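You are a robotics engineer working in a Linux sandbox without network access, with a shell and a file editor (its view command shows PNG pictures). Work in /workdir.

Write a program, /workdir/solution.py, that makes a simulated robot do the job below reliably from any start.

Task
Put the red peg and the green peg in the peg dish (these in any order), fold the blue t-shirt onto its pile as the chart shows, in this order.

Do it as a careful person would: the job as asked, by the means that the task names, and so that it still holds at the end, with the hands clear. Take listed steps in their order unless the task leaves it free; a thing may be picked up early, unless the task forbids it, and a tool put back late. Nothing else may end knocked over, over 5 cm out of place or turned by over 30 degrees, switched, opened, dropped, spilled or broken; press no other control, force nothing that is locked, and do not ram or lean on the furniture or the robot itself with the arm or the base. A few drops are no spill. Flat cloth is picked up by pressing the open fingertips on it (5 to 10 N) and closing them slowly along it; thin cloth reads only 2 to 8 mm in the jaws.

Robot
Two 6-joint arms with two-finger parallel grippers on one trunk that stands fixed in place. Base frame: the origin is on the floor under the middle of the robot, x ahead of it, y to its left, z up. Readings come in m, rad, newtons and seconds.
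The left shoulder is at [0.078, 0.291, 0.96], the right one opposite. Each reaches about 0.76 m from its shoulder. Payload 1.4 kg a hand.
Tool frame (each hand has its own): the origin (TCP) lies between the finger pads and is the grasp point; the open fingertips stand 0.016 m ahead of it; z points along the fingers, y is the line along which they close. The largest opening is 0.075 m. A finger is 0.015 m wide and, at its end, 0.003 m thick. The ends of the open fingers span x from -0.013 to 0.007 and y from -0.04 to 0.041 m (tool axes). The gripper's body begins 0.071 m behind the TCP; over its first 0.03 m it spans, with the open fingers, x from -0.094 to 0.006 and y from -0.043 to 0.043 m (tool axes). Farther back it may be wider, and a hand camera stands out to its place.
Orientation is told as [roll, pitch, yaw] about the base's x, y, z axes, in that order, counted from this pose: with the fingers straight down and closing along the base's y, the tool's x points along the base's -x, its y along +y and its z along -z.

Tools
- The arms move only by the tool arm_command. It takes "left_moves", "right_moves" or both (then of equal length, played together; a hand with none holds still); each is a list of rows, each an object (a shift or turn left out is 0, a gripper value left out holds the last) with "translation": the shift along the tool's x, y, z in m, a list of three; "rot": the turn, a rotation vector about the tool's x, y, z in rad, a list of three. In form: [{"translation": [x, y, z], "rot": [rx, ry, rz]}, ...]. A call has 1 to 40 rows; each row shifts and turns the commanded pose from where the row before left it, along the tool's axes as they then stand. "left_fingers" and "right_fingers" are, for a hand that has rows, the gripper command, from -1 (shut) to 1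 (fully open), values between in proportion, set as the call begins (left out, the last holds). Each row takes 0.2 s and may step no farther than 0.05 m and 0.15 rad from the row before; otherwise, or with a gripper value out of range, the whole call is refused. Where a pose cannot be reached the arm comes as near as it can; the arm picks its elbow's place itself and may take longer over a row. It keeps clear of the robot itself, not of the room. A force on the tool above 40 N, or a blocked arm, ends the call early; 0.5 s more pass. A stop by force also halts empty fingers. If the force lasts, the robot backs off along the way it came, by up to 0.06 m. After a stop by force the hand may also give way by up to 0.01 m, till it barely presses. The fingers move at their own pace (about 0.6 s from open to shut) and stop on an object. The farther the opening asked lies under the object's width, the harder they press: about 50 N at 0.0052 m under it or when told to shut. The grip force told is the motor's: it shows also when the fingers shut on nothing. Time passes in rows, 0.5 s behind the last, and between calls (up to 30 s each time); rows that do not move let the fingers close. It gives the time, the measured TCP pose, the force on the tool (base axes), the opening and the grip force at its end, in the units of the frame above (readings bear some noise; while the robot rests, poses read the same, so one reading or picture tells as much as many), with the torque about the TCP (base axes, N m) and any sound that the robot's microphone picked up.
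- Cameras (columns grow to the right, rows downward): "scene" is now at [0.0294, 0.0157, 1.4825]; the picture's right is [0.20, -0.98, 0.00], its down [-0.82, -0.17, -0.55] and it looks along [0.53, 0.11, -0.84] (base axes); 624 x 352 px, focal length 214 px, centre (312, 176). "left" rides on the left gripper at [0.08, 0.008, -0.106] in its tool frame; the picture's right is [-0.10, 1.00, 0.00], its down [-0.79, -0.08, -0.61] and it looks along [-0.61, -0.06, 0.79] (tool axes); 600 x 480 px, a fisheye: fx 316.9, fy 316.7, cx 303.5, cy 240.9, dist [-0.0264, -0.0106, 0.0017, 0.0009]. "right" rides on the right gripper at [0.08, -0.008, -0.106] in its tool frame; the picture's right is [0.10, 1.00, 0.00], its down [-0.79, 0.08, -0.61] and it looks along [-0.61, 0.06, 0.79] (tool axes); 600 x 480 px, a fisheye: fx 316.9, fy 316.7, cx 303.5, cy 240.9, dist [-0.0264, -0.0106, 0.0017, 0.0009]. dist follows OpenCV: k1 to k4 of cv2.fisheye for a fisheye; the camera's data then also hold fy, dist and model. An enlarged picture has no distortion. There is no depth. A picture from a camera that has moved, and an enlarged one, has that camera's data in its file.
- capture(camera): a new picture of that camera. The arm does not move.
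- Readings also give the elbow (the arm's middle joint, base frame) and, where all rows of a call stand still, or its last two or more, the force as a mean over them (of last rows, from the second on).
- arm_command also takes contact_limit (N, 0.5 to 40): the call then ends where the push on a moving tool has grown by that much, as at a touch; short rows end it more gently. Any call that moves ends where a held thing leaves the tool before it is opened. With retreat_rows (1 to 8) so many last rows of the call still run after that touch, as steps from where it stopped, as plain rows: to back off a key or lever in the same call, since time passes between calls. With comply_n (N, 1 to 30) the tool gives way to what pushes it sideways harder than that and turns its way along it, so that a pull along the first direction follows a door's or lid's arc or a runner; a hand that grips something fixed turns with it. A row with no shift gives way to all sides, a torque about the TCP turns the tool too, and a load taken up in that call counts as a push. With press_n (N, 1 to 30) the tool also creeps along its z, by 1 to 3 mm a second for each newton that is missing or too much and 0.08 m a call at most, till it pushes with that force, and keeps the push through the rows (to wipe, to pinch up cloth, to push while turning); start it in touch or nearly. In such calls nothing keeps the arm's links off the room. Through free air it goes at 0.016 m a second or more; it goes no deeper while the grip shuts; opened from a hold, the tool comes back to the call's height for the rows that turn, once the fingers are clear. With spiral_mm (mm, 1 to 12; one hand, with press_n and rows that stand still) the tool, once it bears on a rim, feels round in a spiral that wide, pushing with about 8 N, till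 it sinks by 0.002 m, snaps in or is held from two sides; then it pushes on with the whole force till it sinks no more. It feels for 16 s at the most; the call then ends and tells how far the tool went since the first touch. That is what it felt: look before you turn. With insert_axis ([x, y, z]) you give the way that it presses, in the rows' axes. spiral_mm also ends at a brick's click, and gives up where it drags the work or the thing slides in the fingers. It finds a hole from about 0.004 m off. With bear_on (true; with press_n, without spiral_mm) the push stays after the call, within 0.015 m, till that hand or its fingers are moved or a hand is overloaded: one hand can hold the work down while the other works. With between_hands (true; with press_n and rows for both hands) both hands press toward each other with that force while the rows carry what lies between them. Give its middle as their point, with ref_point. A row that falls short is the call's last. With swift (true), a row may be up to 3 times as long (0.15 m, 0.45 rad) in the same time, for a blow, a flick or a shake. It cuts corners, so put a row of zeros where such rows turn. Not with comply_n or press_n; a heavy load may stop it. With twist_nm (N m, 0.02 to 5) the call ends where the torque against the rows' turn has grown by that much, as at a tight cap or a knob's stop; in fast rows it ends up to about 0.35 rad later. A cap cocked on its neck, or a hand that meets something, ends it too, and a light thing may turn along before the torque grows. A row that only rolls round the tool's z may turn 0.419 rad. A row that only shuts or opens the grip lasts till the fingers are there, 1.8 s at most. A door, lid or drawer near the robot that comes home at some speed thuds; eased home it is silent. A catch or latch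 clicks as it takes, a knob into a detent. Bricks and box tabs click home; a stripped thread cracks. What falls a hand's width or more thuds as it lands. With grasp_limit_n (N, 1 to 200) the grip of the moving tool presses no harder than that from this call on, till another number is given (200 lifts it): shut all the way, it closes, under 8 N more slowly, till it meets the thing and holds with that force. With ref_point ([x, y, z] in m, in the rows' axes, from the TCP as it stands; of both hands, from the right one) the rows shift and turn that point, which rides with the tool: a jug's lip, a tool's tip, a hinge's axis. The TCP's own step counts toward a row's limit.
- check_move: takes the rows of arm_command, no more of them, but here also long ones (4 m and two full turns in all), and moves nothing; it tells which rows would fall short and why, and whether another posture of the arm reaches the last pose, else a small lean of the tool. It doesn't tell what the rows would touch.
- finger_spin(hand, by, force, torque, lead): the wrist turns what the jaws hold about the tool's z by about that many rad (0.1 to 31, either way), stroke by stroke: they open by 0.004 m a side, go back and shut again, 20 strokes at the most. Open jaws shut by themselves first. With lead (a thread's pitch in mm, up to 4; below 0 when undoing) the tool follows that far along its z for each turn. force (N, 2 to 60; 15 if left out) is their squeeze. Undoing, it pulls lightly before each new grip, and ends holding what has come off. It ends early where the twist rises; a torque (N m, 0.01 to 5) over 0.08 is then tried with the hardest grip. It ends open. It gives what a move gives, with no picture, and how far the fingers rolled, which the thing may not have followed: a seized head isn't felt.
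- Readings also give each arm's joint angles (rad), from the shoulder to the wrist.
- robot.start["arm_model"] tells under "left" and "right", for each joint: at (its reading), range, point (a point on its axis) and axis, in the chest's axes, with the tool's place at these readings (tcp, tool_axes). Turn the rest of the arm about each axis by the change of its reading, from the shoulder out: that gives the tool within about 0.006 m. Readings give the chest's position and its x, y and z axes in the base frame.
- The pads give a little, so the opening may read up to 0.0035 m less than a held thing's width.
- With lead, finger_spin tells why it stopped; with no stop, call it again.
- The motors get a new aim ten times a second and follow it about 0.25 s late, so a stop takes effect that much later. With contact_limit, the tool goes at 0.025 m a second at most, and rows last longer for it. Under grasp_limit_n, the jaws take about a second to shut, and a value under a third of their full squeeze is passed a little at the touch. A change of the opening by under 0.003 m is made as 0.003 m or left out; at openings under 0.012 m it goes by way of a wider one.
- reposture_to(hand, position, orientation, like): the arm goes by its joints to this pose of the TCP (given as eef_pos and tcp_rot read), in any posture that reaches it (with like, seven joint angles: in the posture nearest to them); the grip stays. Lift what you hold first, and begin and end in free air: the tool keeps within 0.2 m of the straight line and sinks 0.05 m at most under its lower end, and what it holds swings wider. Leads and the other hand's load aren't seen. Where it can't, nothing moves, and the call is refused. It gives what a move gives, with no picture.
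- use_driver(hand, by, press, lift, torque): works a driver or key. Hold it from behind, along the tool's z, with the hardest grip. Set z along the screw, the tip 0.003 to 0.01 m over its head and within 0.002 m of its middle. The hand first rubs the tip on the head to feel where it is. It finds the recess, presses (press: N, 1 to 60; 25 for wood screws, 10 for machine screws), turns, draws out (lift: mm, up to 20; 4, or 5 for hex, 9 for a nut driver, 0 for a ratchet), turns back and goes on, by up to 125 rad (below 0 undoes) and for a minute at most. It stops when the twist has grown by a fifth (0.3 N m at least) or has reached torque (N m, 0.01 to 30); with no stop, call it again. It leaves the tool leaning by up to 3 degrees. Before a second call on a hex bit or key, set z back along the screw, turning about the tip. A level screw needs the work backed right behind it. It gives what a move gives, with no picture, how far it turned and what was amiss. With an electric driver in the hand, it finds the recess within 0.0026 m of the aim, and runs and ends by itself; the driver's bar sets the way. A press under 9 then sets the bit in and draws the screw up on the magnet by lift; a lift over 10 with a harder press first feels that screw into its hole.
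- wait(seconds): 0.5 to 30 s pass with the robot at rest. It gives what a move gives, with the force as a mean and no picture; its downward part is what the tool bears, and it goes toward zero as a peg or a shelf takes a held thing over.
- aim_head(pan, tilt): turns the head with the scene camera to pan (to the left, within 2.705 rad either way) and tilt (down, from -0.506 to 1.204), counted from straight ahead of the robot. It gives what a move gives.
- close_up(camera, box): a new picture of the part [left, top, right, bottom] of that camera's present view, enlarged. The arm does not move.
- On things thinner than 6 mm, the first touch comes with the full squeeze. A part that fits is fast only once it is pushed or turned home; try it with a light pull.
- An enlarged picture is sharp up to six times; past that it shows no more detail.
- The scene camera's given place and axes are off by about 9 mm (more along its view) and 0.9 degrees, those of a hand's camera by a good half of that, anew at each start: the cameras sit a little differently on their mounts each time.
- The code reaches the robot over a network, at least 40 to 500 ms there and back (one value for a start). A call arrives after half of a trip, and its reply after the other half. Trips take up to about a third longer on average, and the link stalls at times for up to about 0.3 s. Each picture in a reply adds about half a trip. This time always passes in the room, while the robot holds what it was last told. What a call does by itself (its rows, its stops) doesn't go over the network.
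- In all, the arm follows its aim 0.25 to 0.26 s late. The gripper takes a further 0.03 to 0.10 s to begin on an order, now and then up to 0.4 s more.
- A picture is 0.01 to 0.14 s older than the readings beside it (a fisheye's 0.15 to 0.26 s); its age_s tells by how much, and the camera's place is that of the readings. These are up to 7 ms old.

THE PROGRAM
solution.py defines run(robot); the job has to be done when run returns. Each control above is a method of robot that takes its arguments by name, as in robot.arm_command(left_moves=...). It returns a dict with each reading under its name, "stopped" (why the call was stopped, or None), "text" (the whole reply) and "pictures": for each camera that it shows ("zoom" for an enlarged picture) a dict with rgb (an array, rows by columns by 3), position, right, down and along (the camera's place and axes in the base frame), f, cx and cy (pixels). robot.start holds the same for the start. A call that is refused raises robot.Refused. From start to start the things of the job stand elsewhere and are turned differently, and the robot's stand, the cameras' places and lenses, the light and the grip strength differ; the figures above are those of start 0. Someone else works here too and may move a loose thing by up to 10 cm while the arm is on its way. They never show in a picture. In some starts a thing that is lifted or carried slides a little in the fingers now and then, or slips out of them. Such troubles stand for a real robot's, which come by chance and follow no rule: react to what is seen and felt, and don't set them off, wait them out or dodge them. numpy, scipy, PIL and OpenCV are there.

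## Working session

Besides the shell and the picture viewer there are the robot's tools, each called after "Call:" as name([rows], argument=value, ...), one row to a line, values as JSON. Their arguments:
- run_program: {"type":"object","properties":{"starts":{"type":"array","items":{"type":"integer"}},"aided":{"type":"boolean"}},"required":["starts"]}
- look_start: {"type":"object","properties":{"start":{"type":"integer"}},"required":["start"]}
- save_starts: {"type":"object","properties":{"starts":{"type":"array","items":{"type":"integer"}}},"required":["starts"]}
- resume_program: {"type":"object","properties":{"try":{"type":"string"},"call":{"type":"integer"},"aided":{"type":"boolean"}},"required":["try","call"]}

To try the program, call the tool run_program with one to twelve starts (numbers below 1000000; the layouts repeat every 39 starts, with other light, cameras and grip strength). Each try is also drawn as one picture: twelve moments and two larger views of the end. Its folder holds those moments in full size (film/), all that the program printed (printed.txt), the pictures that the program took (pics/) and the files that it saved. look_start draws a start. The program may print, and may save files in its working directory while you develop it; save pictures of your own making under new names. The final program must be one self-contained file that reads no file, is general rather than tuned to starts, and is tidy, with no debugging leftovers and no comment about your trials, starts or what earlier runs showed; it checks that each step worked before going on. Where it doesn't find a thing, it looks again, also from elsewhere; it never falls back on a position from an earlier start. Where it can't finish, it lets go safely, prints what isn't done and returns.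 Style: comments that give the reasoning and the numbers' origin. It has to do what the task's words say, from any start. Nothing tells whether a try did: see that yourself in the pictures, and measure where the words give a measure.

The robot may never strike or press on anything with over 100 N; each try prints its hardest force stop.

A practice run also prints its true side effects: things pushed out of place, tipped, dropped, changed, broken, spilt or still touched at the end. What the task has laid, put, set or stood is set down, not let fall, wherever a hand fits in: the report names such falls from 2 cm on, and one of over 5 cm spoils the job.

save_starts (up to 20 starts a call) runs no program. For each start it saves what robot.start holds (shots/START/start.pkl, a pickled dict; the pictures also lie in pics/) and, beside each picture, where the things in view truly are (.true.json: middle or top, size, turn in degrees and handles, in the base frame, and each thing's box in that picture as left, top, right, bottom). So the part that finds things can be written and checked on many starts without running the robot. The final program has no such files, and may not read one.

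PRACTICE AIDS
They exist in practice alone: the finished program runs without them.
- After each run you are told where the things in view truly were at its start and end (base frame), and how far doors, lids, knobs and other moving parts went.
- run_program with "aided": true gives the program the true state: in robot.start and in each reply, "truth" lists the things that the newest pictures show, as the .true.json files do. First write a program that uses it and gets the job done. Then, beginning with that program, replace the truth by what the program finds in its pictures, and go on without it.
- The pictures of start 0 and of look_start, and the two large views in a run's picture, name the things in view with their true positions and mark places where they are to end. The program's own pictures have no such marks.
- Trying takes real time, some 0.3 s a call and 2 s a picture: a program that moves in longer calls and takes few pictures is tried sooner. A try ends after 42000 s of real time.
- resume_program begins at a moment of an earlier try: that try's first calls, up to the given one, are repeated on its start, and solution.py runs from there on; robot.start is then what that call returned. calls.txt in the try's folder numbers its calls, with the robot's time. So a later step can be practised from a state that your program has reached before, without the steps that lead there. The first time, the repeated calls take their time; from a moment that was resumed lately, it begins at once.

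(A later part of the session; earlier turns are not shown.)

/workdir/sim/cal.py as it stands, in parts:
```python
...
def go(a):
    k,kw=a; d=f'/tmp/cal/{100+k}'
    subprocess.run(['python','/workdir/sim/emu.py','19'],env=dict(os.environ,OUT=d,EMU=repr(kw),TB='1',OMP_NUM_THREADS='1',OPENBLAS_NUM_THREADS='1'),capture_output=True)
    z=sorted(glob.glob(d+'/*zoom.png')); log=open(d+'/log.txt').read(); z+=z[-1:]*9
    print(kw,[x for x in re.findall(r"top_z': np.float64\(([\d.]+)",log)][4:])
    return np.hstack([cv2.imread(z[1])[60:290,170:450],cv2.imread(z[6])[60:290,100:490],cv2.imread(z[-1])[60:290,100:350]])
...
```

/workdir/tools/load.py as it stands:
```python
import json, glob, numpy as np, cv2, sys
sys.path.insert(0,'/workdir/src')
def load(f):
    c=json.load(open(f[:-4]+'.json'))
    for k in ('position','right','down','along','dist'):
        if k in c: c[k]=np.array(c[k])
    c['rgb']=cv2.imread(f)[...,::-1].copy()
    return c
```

```bash
cd /workdir; cat tools/pick.py; cat tools/turns.py; python tools/pick.py view/a.png 1 117:95:130:'hung|hung2|lie' 117:255:283:'hung|hung2|lie' 117:318:342:'hung|hung2|lie' 117:360:384:'hung|hung2|lie' 134:95:200:'hung|hung2|lie'
```

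```text
# pick.py out scale start:t0:t1:tags ... : chosen moments, larger
import sys,re; sys.path.insert(0,'/workdir/tools')
from turns import *
import glob
W,H=336,285; tiles=[]
for a in sys.argv[3:]:
    s,t0,t1,flt=a.split(':'); d=sorted(glob.glob(f'/workdir/keep/*start{s}'))[-1]; last=None
    for it in items(d):
        if float(t0)<=it['t']<=float(t1) and re.fullmatch(flt,it['tag']) and (it['t'],it['tag'])!=last:
            last=(it['t'],it['tag'])
            if it['tag'] in('lie','pick','strip'):
                im=top(it,W,H,570)
                m=re.search(r"own_corners': (\[\[.*?\]\])",it['true'])
                for k,c in enumerate(eval(m.group(1)) if m else []): cv2.circle(im,(int(W/2-c[1]*570),int(H-(c[0]-0.2)*570)),4,(0,255,0) if k<2 else (255,0,255),2)
            else: im=cv2.resize(cv2.imread(it['f'])[:,104:520],(W,H),interpolation=cv2.INTER_AREA)
            for c,w in (((0,0,0),3),((0,255,255),1)): cv2.putText(im,f"{s}:{it['t']:.0f} {it['tag']}",(2,14),0,0.5,c,w)
            tiles.append(im)
sc=float(sys.argv[2]); sheet_=prog.sheet; sheet_(tiles,int(1350/W/sc),sys.argv[1],sc); print(len(tiles))
# turns.py out dirs... : each lie (with fit) and the hang that follows
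import sys,re,glob,types,cv2,numpy as np
sys.path.insert(0,'/workdir/tools'); import prog
from load import load
G=globals(); prog.use(G,'h'); N=[]
def note(*a): N.append(a)
def items(d):
    L=open(d+'/log.txt').read().split('\n'); files=sorted(glob.glob(d+'/pics/*zoom.png')); k=-1; out=[]; t=0
    for i,l in enumerate(L):
        m=re.match(r' *\d+ t=([\d.]+)',l)
        if m: t=float(m.group(1))
        if re.match(r' *\d+ t=.* close_up',l):
            k+=1; nx=[]
            for m in L[i+1:]:
                if re.match(r' *\d+ t=',m): break
                nx.append(m.strip('# '))
            tag=next((m.split()[1] for m in nx if m.startswith('TRUE')),'box'); more=' '.join(m for m in nx if not m.startswith(('TRUE','lead','transit','pair','lag')))
            if tag=='hung': tag='hung' if 'ROUND' in more else 'hung2'; more=L[i-1].strip('# ')
            if tag=='seen': tag='lie' if 'lie:' in more else 'strip' if 'box' in more else 'pick'
            hov=[]
            for m in L[i+1:]:
                if 'close_up' in m: break
                if 'hover' in m: hov.append([float(x) for x in re.search(r'\[(.*?)\]',m).group(1).split()])
            if k<len(files): out.append(dict(f=files[k],tag=tag,more=more,t=t,hov=hov,true=next((m for m in nx if m.startswith('TRUE')),'')))
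    return out
def top(it,W=224,H=190,s=380):
    v=View(load(it['f'])); r,c=np.mgrid[:H,:W]; P=np.stack([0.2+(H-r)/s,(W/2-c)/s],-1)
    px=v.pixels(at_height(P,TABLE+0.003)).astype(np.float32); im=cv2.remap(v.rgb[...,::-1].copy(),px,None,cv2.INTER_AREA)
    g=im.astype(np.float32); m=(im[...,0].astype(int)-im[...,2]>25)
    if m.any(): lo,hi=np.percentile(g[...,0][m],[1,99]); g[m]=(g[m]*np.clip((g[...,0][m]-lo*0.6)/(hi-lo*0.6),0,1)[:,None]/np.maximum(g[...,0][m],1)[:,None]*255)
    im=np.clip(g,0,255).astype(np.uint8)
    for h in it['hov']: cv2.drawMarker(im,(int(W/2-h[1]*s),int(H-(h[0]-0.2)*s)),(0,0,255),1,7,2)
    return im
if __name__=='__main__':
  tiles=[]; flt=sys.argv[2]
  for d in sys.argv[3:]:
    last=-9
    for it in items(d):
        if not re.fullmatch(flt,it['tag']): continue
        if it['tag']=='lie':
            if it['t']==last or float(re.search(r'area (\S+)',it['more']).group(1))<0.045: continue
            last=it['t']
        if it['tag'] in('lie','pick','strip'): im=top(it)
        else: im=cv2.resize(cv2.imread(it['f'])[:,104:520],(224,190),interpolation=cv2.INTER_AREA)
        t=f"{d.split('start')[-1]}:{it['t']:.0f} "+(' '.join(it['more'].split()[2:5])[:18] if it['tag']=='lie' else it['tag'])
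        for c,w in (((0,0,0),3),((0,255,255),1)): cv2.putText(im,t,(2,11),0,0.38,c,w)
        tiles.append(im)
  while len(tiles)%6: tiles.append(0*tiles[0])
  cv2.imwrite(sys.argv[1],np.vstack([np.hstack(tiles[k:k+6]) for k in range(0,len(tiles),6)])); print(len(tiles))
22
```

View /workdir/view/a.png

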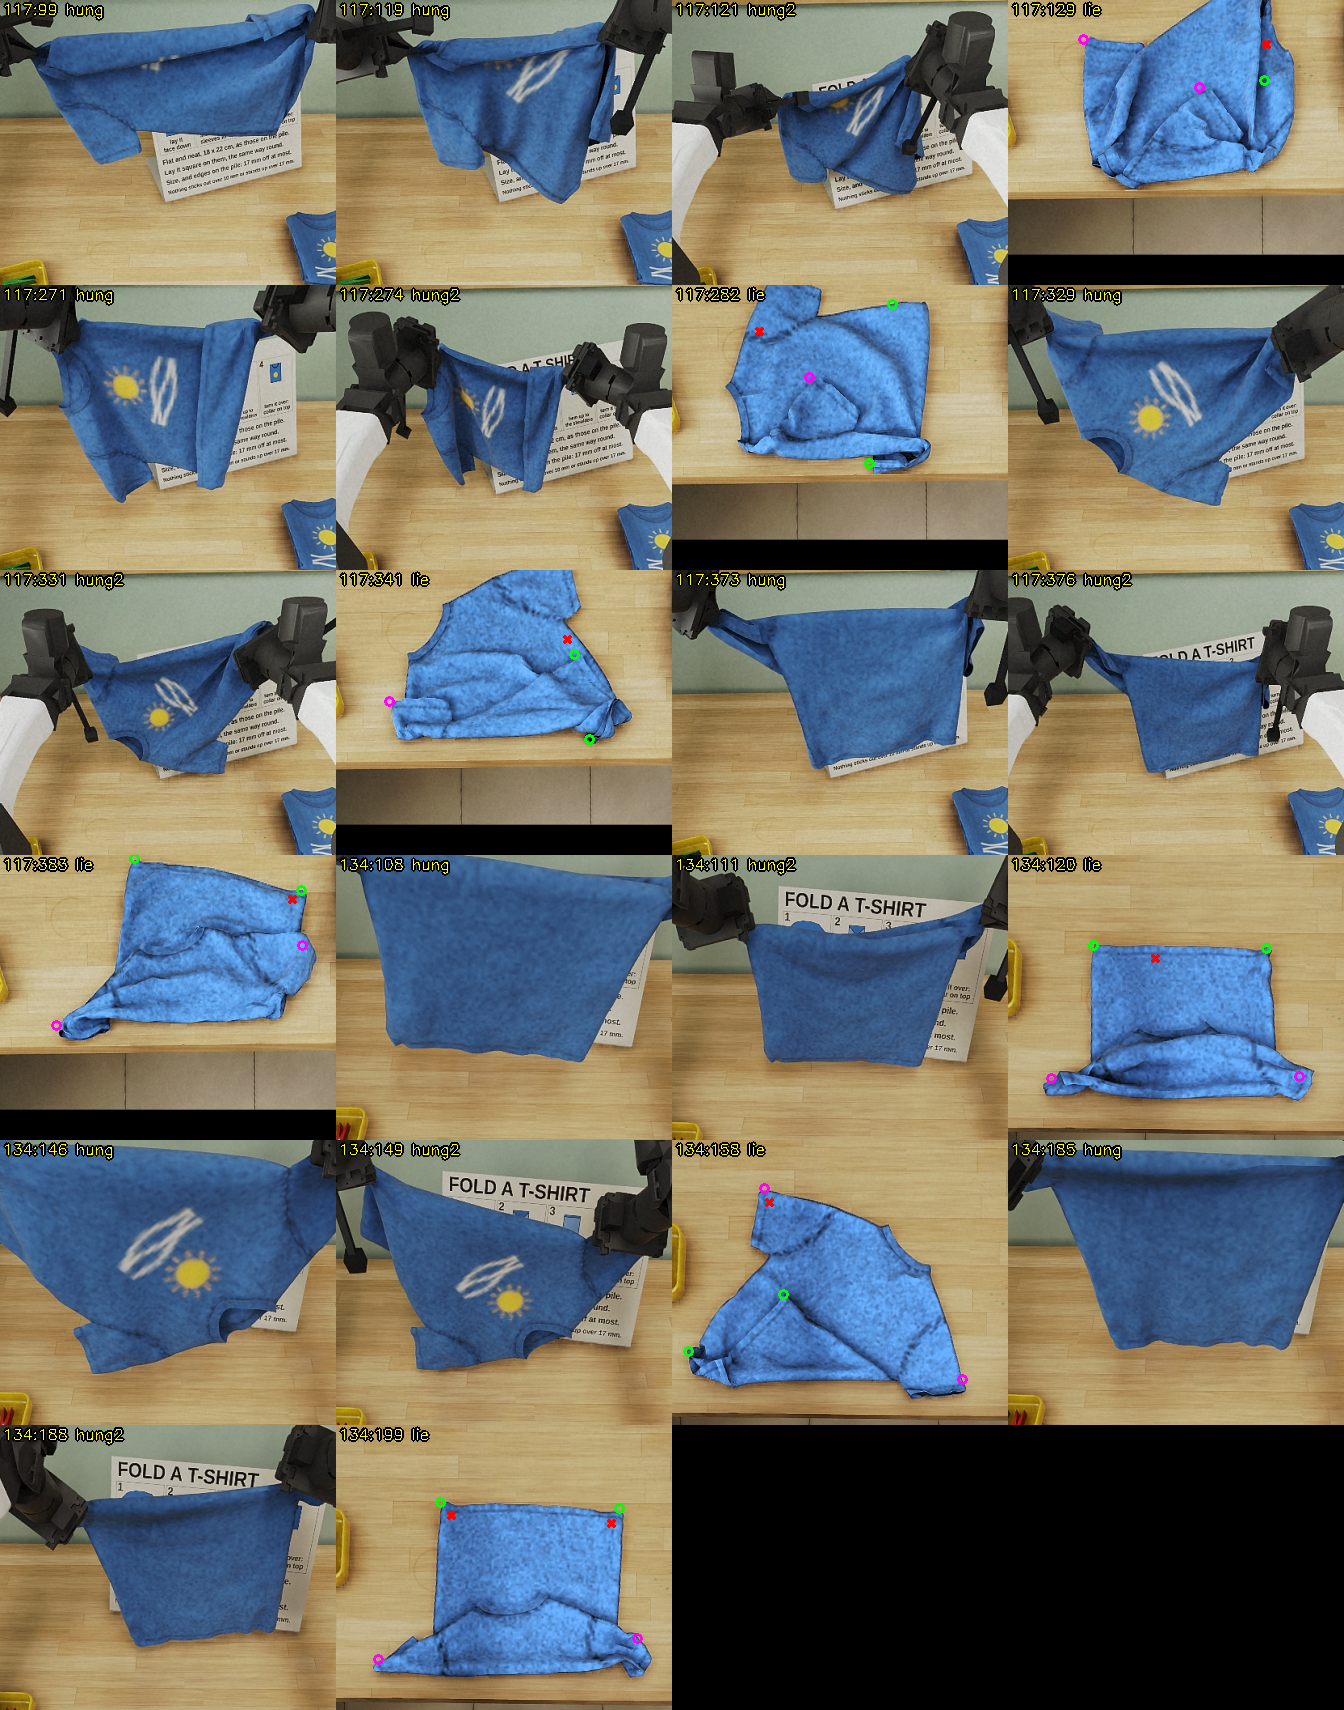

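```bash
cd /workdir; python tools/turns.py view/a.png 'hung|lie|pick' keep/040_start{118,120,122}; python tools/turns.py view/b.png 'hung|lie|pick' keep/040_start{123,126,127}; python -c "
import cv2
for f in 'ab': print(cv2.imread(f'view/{f}.png').shape)"
```

```text
78
78
(2470, 1344, 3)
(2470, 1344, 3)
```

View /workdir/view/a.png

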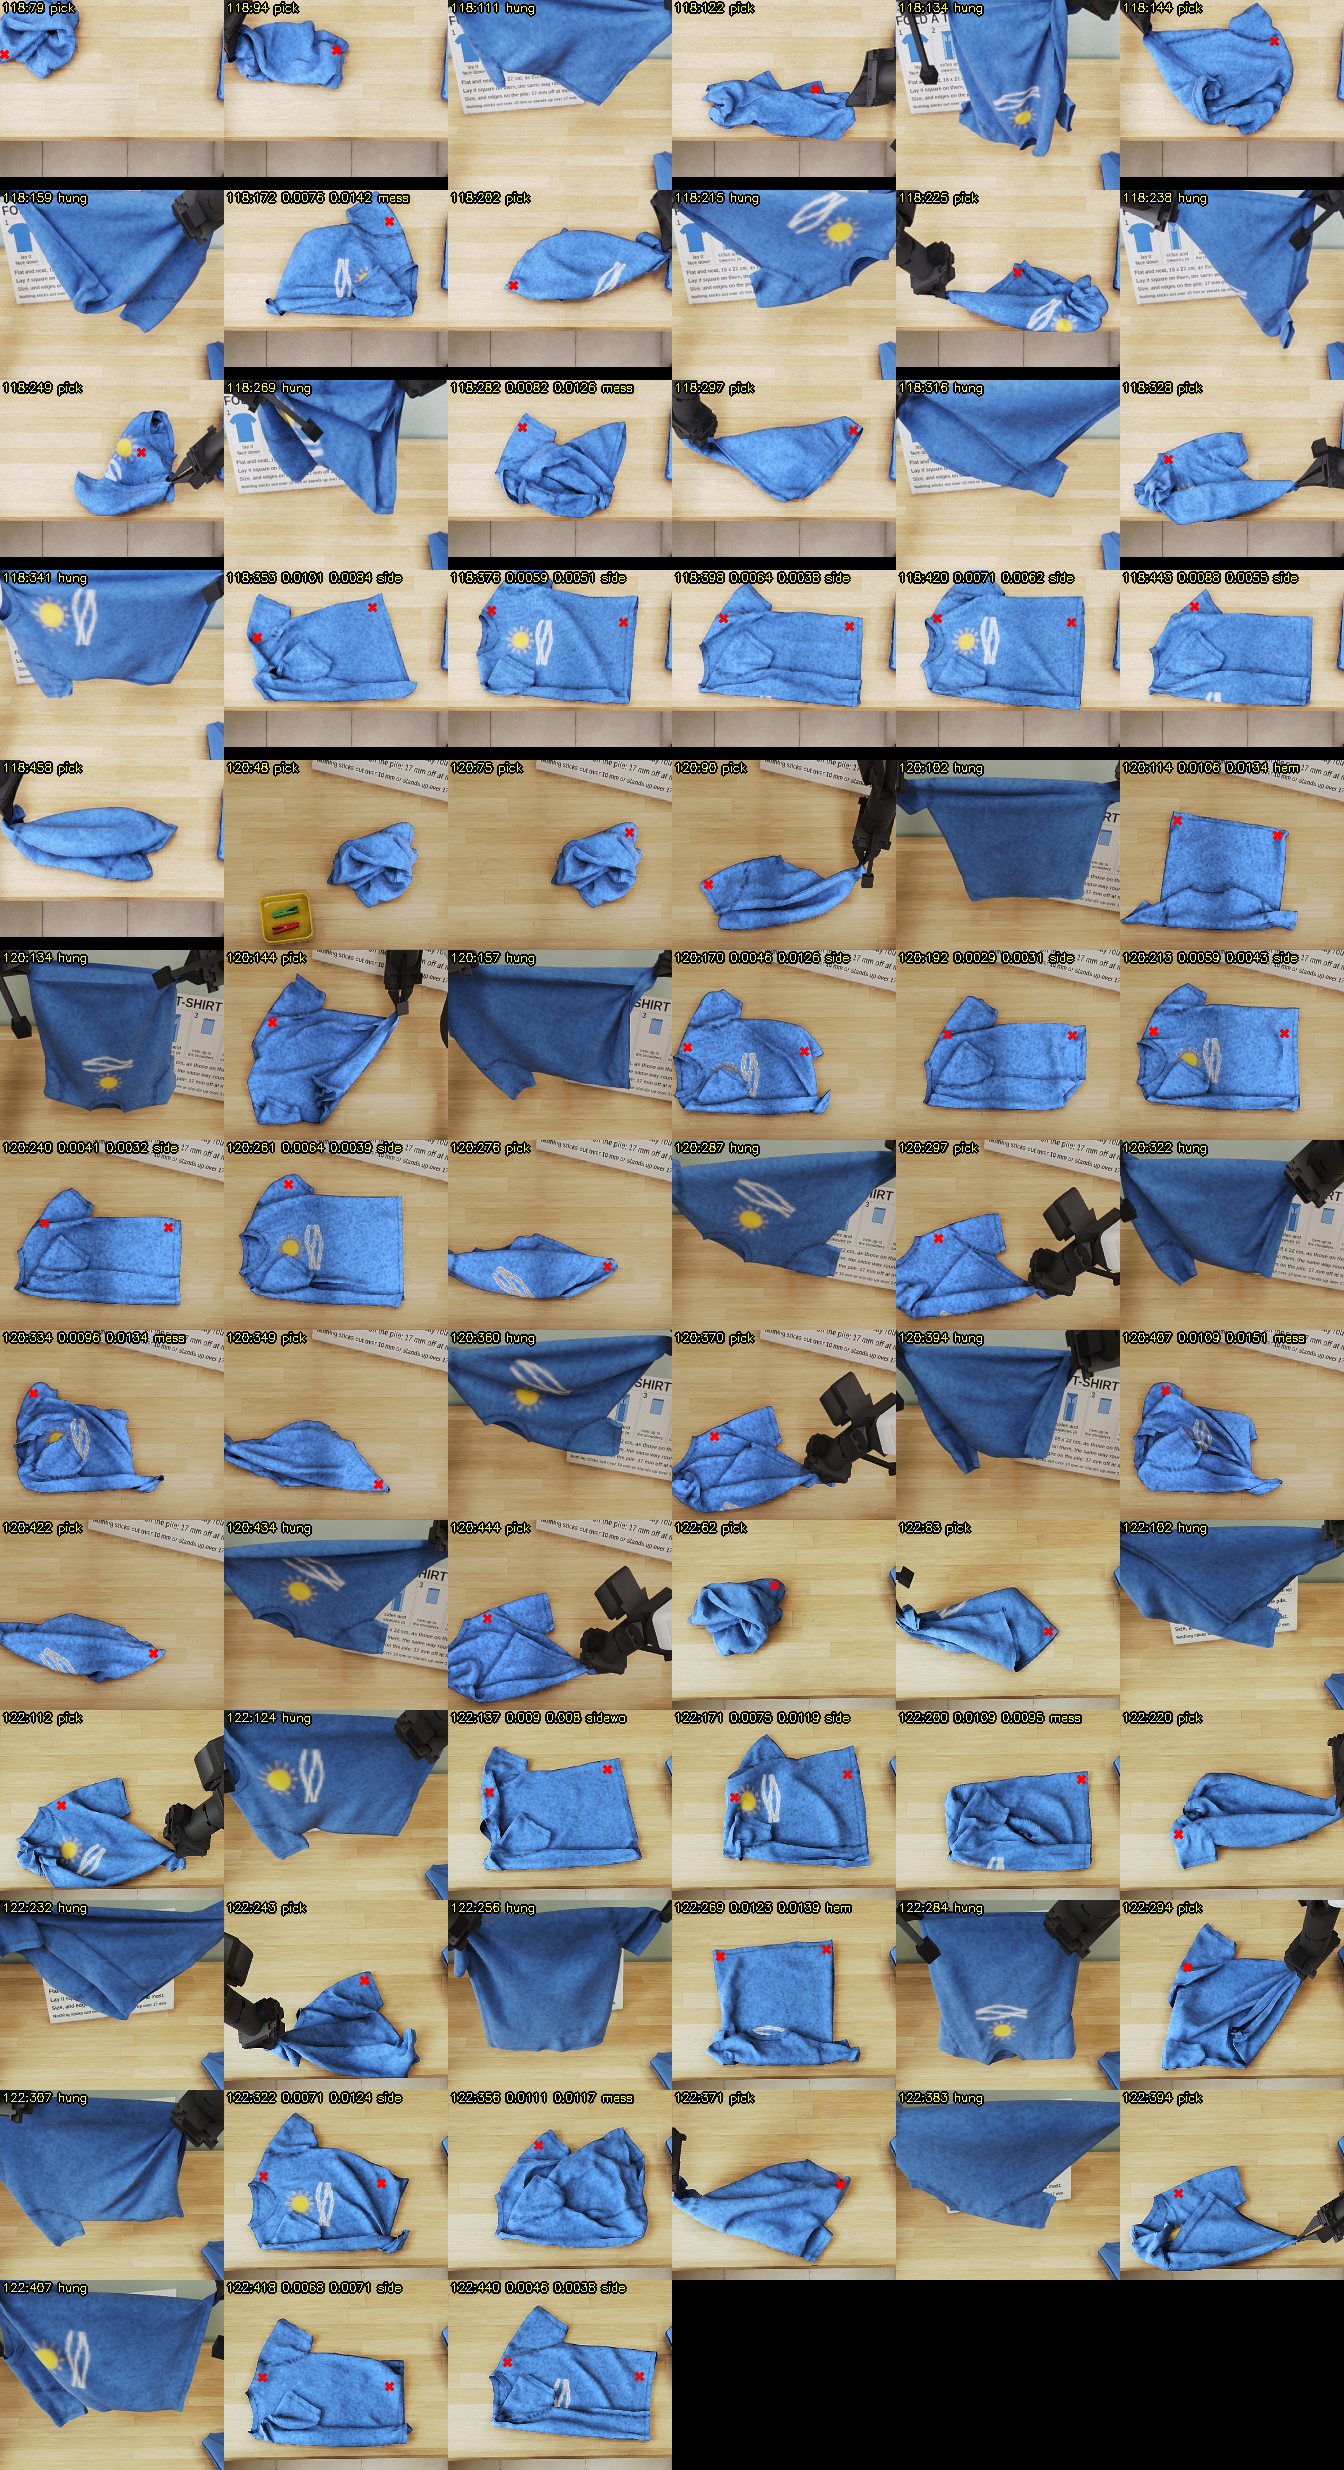

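View /workdir/view/b.png

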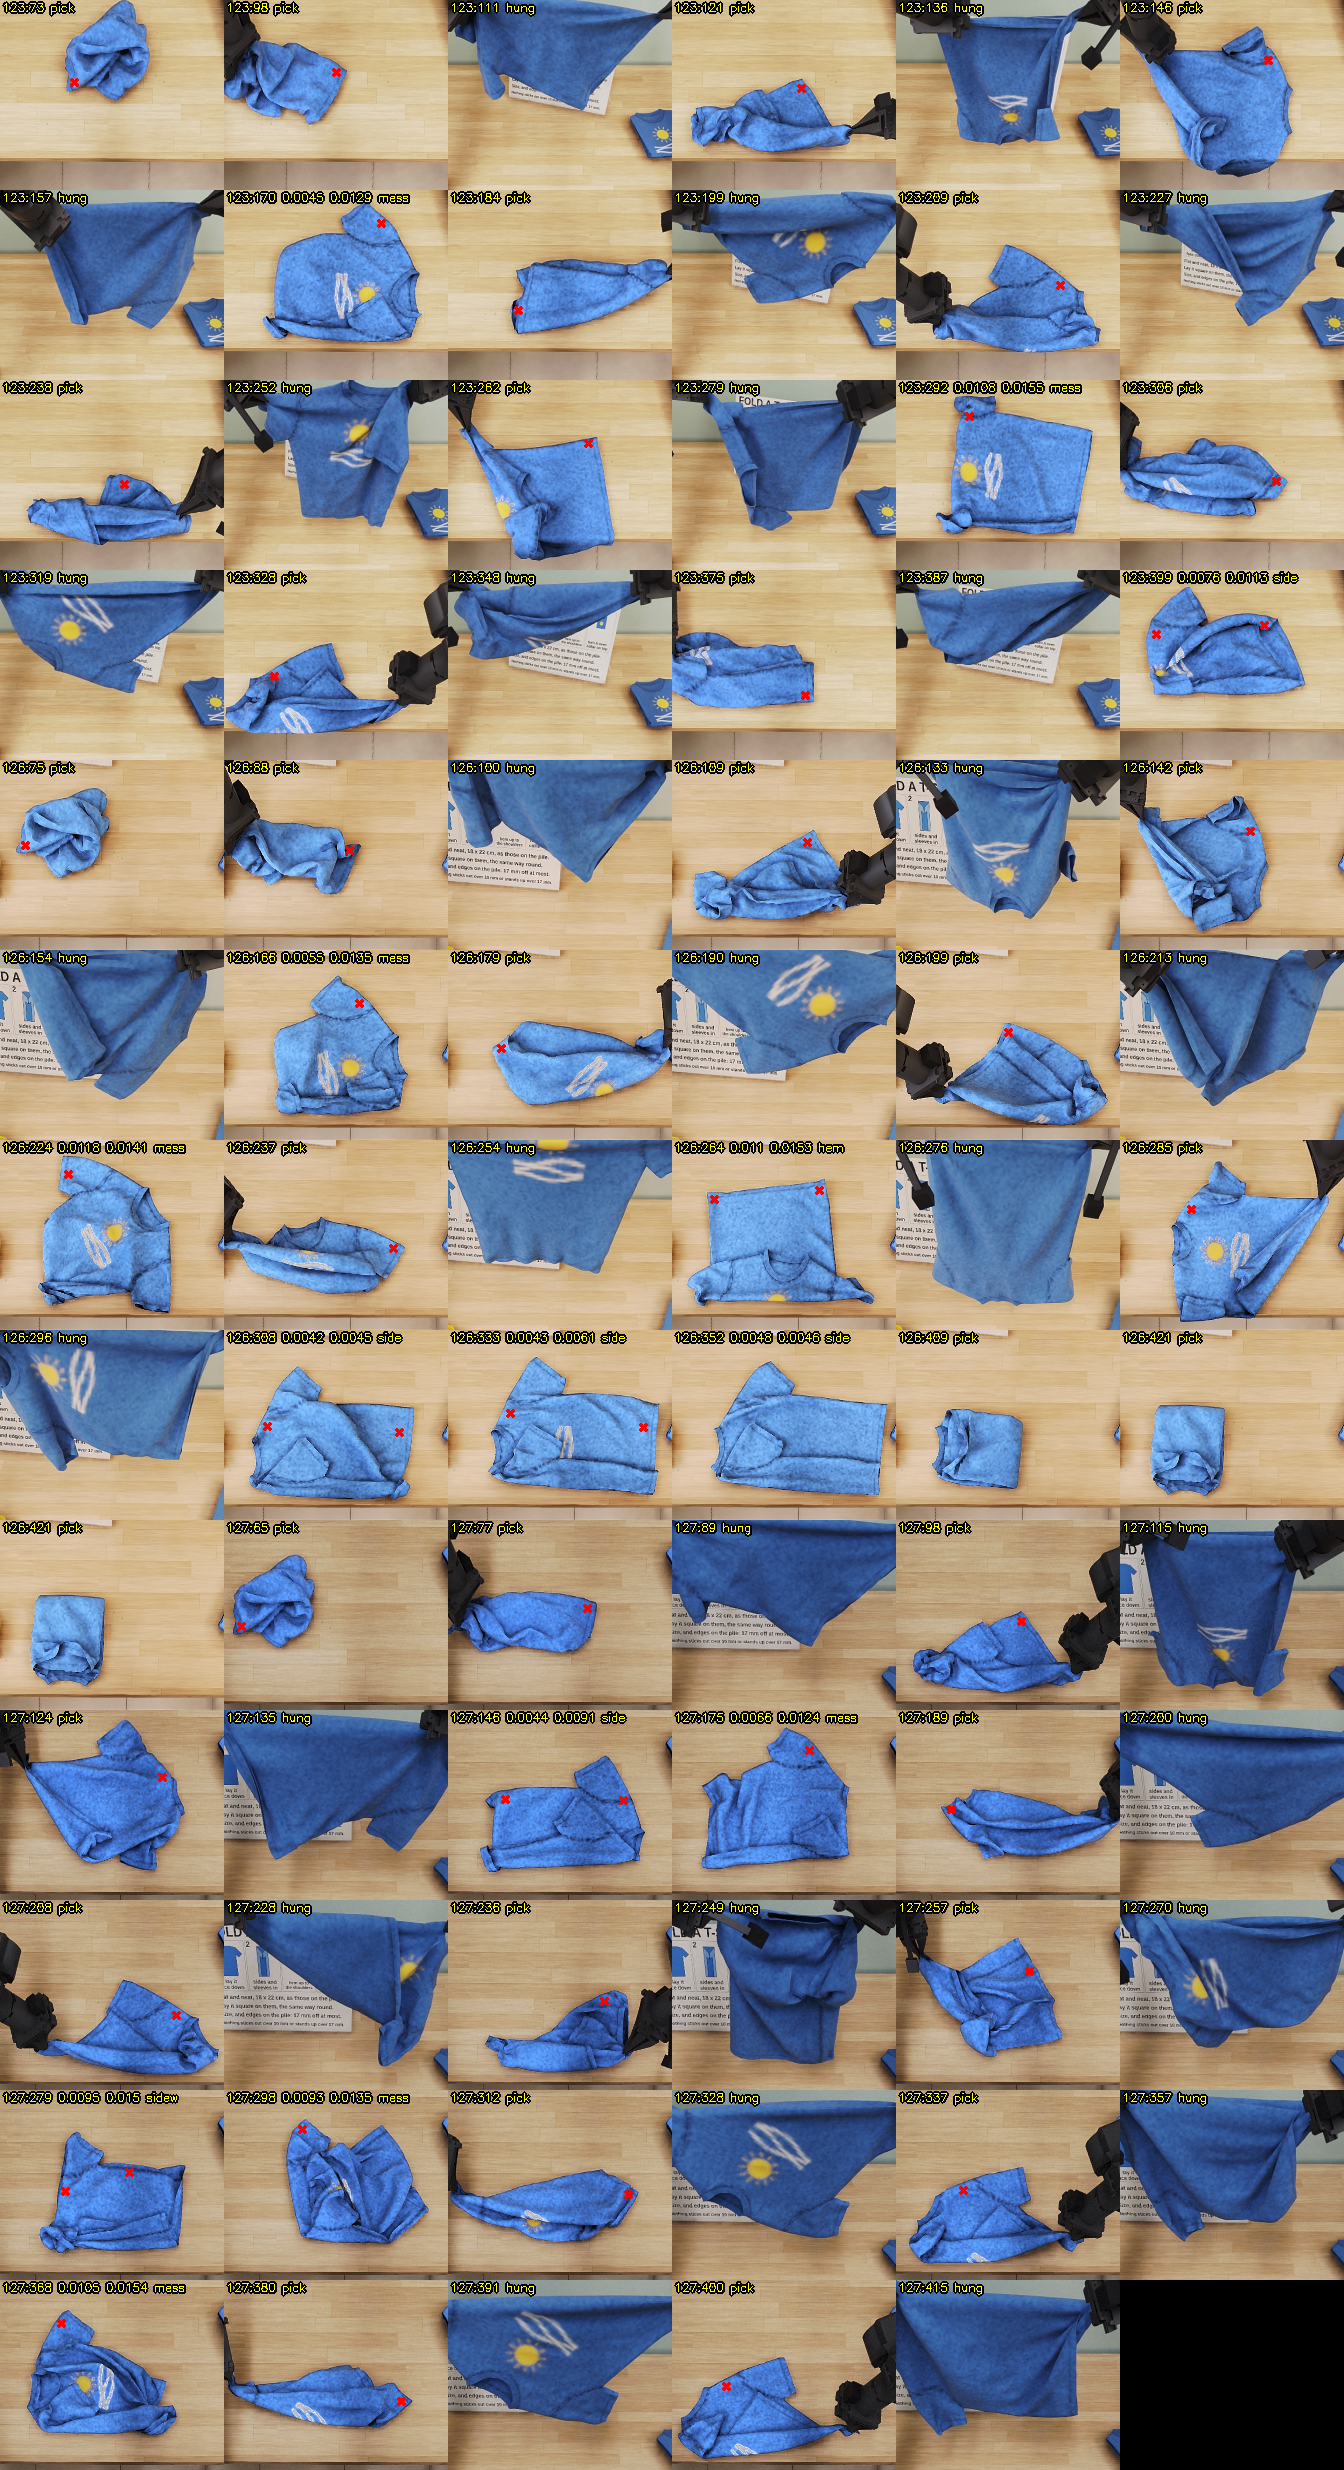

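```bash
cd /workdir; python tools/pick.py view/a.png 1 126:350:520:'lie|strip|folded|pick|package|ONPILE' 131:190:320:'lie|strip|folded|pick|ONPILE' 130:310:375:'lie|strip|folded|pick' 149:400:445:'lie|strip'; grep -h "on pile\|# box\|# package\|far fold" keep/040_start{126,131,130,149}/log.txt | sed 's/np.float64//g;s/array//g' | cut -c1-260
```

```text
25
   # far fold: widths {1: (0.1626042734540365), 0: (0.16538024417420594)} points {1: (0.2116252380810663), 0: (0.3048136758923428)}
   # box [ 0.374 -0.04 ] 87.5936 size 0.1717 0.423 fill 0.9953 widths [0.175 0.173 0.169 0.167 0.165]
   # package [0.384 0.076] 82.437 size 0.1866 0.212 fill 0.9936
   # package [0.384 0.116] 177.1352 size 0.18 0.22 fill 0.9898
   # package [0.384 0.116] 176.5623 size 0.1797 0.2199 fill 0.9906
   # box [0.384 0.116] 176.5623 size 0.1797 0.2199 fill 0.9906 widths [0.173 0.178 0.184 0.185 0.169]
   # on pile: pile [ 0.417 -0.146] -7.0156 box [0.002 0.008] 5.7296 0.1894 0.2325 fill 0.9786 suns [(([-0.005,  0.011]), (0.2358945020471186))]
   # on pile: pile [ 0.468 -0.293] -36.4074 box [ 0.005 -0.005] 5.7296 0.1866 0.2602 fill 0.9763 suns [(([ 0.013, -0.006]), (0.26690335386166497))]
   # far fold: widths {1: (0.158), 0: (0.16273122009202678)} points {1: (0.21125762048508834), 0: (0.29095952133642655)}
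   # box [ 0.384 -0.032] 86.7914 size 0.179 0.4259 fill 0.9983 widths [0.171 0.178 0.182 0.179 0.182]
   # package [0.396 0.071] 86.7914 size 0.2006 0.2185 fill 0.9897
   # package [0.388 0.108] 177.1352 size 0.1932 0.2263 fill 0.9875
   # package [0.388 0.108] 177.1352 size 0.1932 0.2262 fill 0.9874
   # box [0.388 0.108] 177.1352 size 0.1932 0.2262 fill 0.9874 widths [0.193 0.192 0.193 0.197 0.177]
   # on pile: pile [ 0.391 -0.218] 7.4792 box [0.005 0.001] -5.7296 0.1969 0.2363 fill 0.9867 suns [(([ 0.008, -0.015]), (-0.16803518531172834))]
   # on pile: pile [ 0.356 -0.236] -21.0361 box [ 0.    -0.001] 0.573 0.1971 0.2334 fill 0.9838 suns [(([-0.004, -0.017]), (-0.06270658122300699))]
   # far fold: widths {0: (0.15938562611085988), 1: (0.15432533352647781)} points {0: (0.2057671616873828), 1: (0.2638497035251232)}
   # box [0.37  0.024] -90.1719 size 0.1796 0.3957 fill 0.9746 widths [0.183 0.181 0.179 0.167 0.167]
   # package [ 0.376 -0.073] -93.6096 size 0.2005 0.1991 fill 0.9753
   # on pile: pile [ 0.424 -0.203] 5.1907 box [-0.007  0.004] -0.573 0.1746 0.2076 fill 0.9985 suns [(([-0.019,  0.003]), (0.06049556662955391))]
   # far fold: widths {1: (0.172), 0: (0.15558364397027236)} points {1: (0.22539019826900858), 0: (0.29262190703255636)}
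   # box [ 0.334 -0.021] 91.9481 size 0.1696 0.4149 fill 0.9799 widths [0.175 0.175 0.162 0.161 0.155]
   # box [ 0.334 -0.021] 91.9481 size 0.1696 0.4149 fill 0.9801 widths [0.175 0.175 0.162 0.161 0.155]
   # on pile: pile [ 0.421 -0.328] 1.0184 box [-0.007  0.006] -0.573 0.1709 0.2048 fill 1.0012 suns [(([-0.02 ,  0.006]), (0.04494997413546509))]
```

View /workdir/view/a.png

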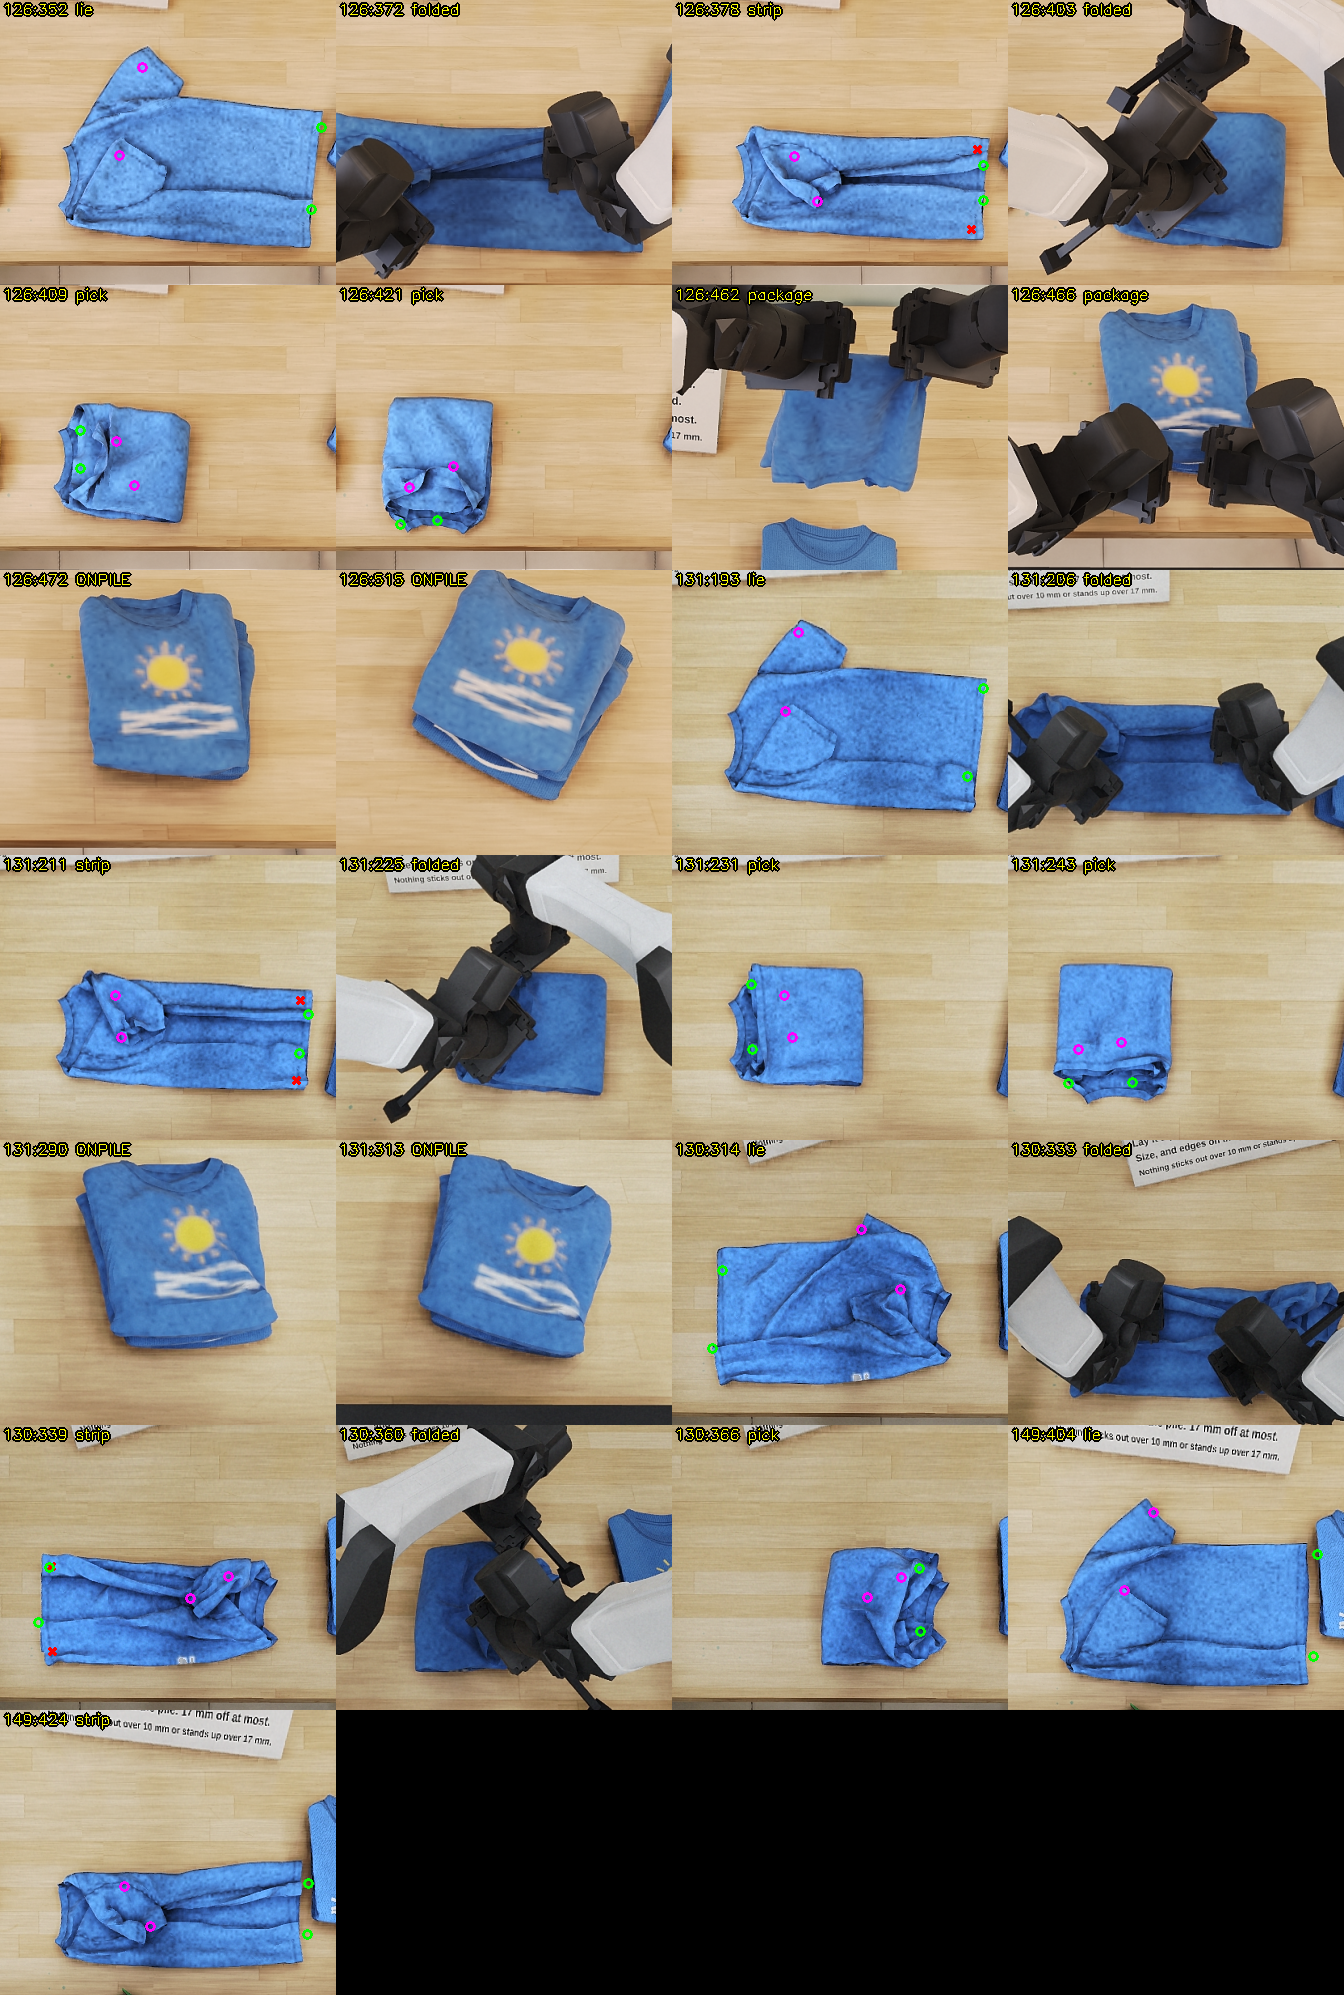

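```bash
cd /workdir; for s in 126 131; do echo == $s; grep -h "# shift\|# hover\|reads\|REPINCH\|far fold\|# box\|hung 0.*points" keep/040_start$s/log.txt | sed 's/np.float64//g;s/array//g' | tail -36 | cut -c5-130 | awk '/^shift/{printf "%s %s %s %s| ",$1,$2,$3,$4; next} /^hover/{print; next} {print "      " $0}'; done; grep -h "TRUE \[" keep/040_start126/log.txt | cut -c1-300; grep -h "# push\|# pile\|# drag" keep/040_start126/log.txt | tail -22 | cut -c1-170
```

```text
== 126
       reads 0.0039 0.0029
       shift [-0.012 -0.001] misfit 0.0082
       hover 1 [ 0.429 -0.166] closing 178.3957 tilt 0.0
       shift [-0.015 -0.011] misfit 0.0226
       hover 0 [0.445 0.181] closing -1.6043 tilt 0.0
       reads 0.0036 0.0029
       REPINCH 0.0036 0.0034
       shift [-0.012 -0.001] misfit 0.0088
       hover 1 [ 0.443 -0.219] closing 175.3017 tilt 0.0
       shift [-0.023 -0.004] misfit 0.0143
       hover 0 [0.481 0.131] closing -4.6983 tilt 0.0
       reads 0.0034 0.0039
       shift [-0.016 -0.003] misfit 0.028
       hover 1 [ 0.489 -0.237] closing 173.5829 tilt 0.0
       shift [-0.023 -0.005] misfit 0.0201
       hover 0 [0.598 0.038] closing 36.1455 tilt 0.45
       reads 0.0039 0.0029
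       REPINCH 0.0034 0.0034
       far fold: widths {1: (0.1626042734540365), 0: (0.16538024417420594)} points {1: (0.2116252380810663), 0: (0.3048136758923428)
       box [ 0.374 -0.04 ] 87.5936 size 0.1717 0.423 fill 0.9953 widths [0.175 0.173 0.169 0.167 0.165]
       shift [-0.009 -0.003] misfit 0.032
       hover 0 [ 0.298 -0.231] closing 40.1199 tilt 0.45
       shift [-0.014 -0.001] misfit 0.0121
       hover 1 [ 0.438 -0.241] closing 125.2451 tilt 0.075
       reads 0.0023 0.0047
       REPINCH 0.0026 0.0047
       REPINCH 0.0034 0.0047
       box [0.384 0.116] 176.5623 size 0.1797 0.2199 fill 0.9906 widths [0.173 0.178 0.184 0.185 0.169]
       shift [-0.021 -0.01 ] misfit 0.0304
       hover 0 [0.492 0.181] closing -4.42 tilt 0.375
       shift [-0.016 -0.005] misfit 0.0204
       hover 1 [0.486 0.037] closing 176.5623 tilt 0.375
       reads 0.0049 0.0021
       REPINCH 0.0049 0.0026
       REPINCH 0.0049 0.0044
       hung 0.1999 spread 0.1342 points {np.int64(0): ([0.473, 0.188]), np.int64(1): ([0.462, 0.049])}
== 131
       REPINCH 0.0038 0.0024
       REPINCH 0.0038 0.0027
       shift [-0.008 -0.004] misfit 0.0118
       hover 0 [0.52  0.114] closing 4.2628 tilt 0.0
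       reads 0.0038 0.0024
       shift [0.006 0.004] misfit 0.0292
       hover 1 [ 0.506 -0.153] closing -173.0099 tilt 0.0
       shift [-0.011 -0.008] misfit 0.015
       hover 0 [0.47  0.181] closing 6.9901 tilt 0.0
       reads 0.0038 0.0041
       shift [-0.006  0.002] misfit 0.0172
       hover 1 [ 0.499 -0.196] closing 177.9374 tilt 0.0
       shift [-0.006 -0.006] misfit 0.0144
       hover 0 [0.512 0.155] closing -2.0626 tilt 0.0
       reads 0.003 0.003
       shift [0.004 0.004] misfit 0.0294
       hover 1 [ 0.494 -0.224] closing 173.9266 tilt 0.0
       shift [-0.004 -0.014] misfit 0.028
       hover 0 [0.594 0.062] closing 36.4892 tilt 0.45
       reads 0.0038 0.003
       far fold: widths {1: (0.158), 0: (0.16273122009202678)} points {1: (0.21125762048508834), 0: (0.29095952133642655)}
       box [ 0.384 -0.032] 86.7914 size 0.179 0.4259 fill 0.9983 widths [0.171 0.178 0.182 0.179 0.182]
       shift [-0.002 -0.014] misfit 0.026
       hover 0 [ 0.304 -0.226] closing 45.8659 tilt 0.45
       shift [ 0.002 -0.002] misfit 0.027
       hover 1 [ 0.444 -0.233] closing 127.717 tilt 0.075
       reads 0.003 0.0038
       box [0.388 0.108] 177.1352 size 0.1932 0.2262 fill 0.9874 widths [0.193 0.192 0.193 0.197 0.177]
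       shift [-0.008 -0.01 ] misfit 0.0186
       hover 0 [0.498 0.184] closing -2.8648 tilt 0.3
       shift [ 0.    -0.002] misfit 0.0257
       hover 1 [0.493 0.023] closing 177.1352 tilt 0.375
       reads 0.0049 0.0014
       REPINCH 0.0049 0.0019
       REPINCH 0.0049 0.0043
       hung 0.2062 spread 0.1457 points {np.int64(0): ([0.486, 0.188]), np.int64(1): ([0.471, 0.034])}
   # TRUE [('peg di', [0.379, 0.348, 0.755], 86.0)]
   # TRUE [('peg di', [0.379, 0.348, 0.755], 86.0), ('folded', [0.468, -0.314, 0.771], -125.0), ('folded', [0.456, -0.302, 0.75], -122.0)]
   # drag short [ 0.013 -0.017 -0.001]
   # pile [ 0.457 -0.389] -28.5015 misfit 0.0046
   # drag goal [ 0.467 -0.409] -22.7719 cost 0.0451 -> 0.026
   # drag hand 1 cost 0.0031
   # drag short [ 0.013 -0.017 -0.001]
   # pile [ 0.456 -0.39 ] -27.7853 misfit 0.0046
   # drag hand 0 cost 0.0383
   # drag short [-0.01  0.    0.  ]
   # pile [ 0.456 -0.39 ] -28.5015 misfit 0.0047
   # drag goal [ 0.396 -0.13 ] -5.5832 cost 0.2594 -> 0.0107
   # drag hand 1 cost 0.0029
   # drag short [-0.017  0.005 -0.002]
   # pile [ 0.417 -0.146] -7.0156 misfit 0.0043
   # drag goal [ 0.397 -0.176] 10.1732 cost 0.0272 -> 0.01
   # push pile side 3 slant 0.25 way 0.22 turn -18.9076 expect [ 0.409 -0.366] hand 1 opening 0.075 short None
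   # pile [ 0.401 -0.344] -26.6394 misfit 0.0084
   # push pile side 1 slant -0.25 way 0.0961 turn 0.0 expect [ 0.464 -0.272] hand 1 opening 0.075 short None
   # pile [ 0.458 -0.248] -21.626 misfit 0.0086
   # push pile side 3 slant 0.25 way 0.0318 turn -5.4709 expect [ 0.452 -0.279] hand 1 opening 0.0503 short 0.0209
   # pile [ 0.442 -0.279] -31.394 misfit 0.0082
   # push pile side 0 slant 0.125 way 0.0241 turn 0.0 expect [ 0.464 -0.289] hand 1 opening 0.075 short None
   # pile [ 0.468 -0.293] -36.4074 misfit 0.0102
```

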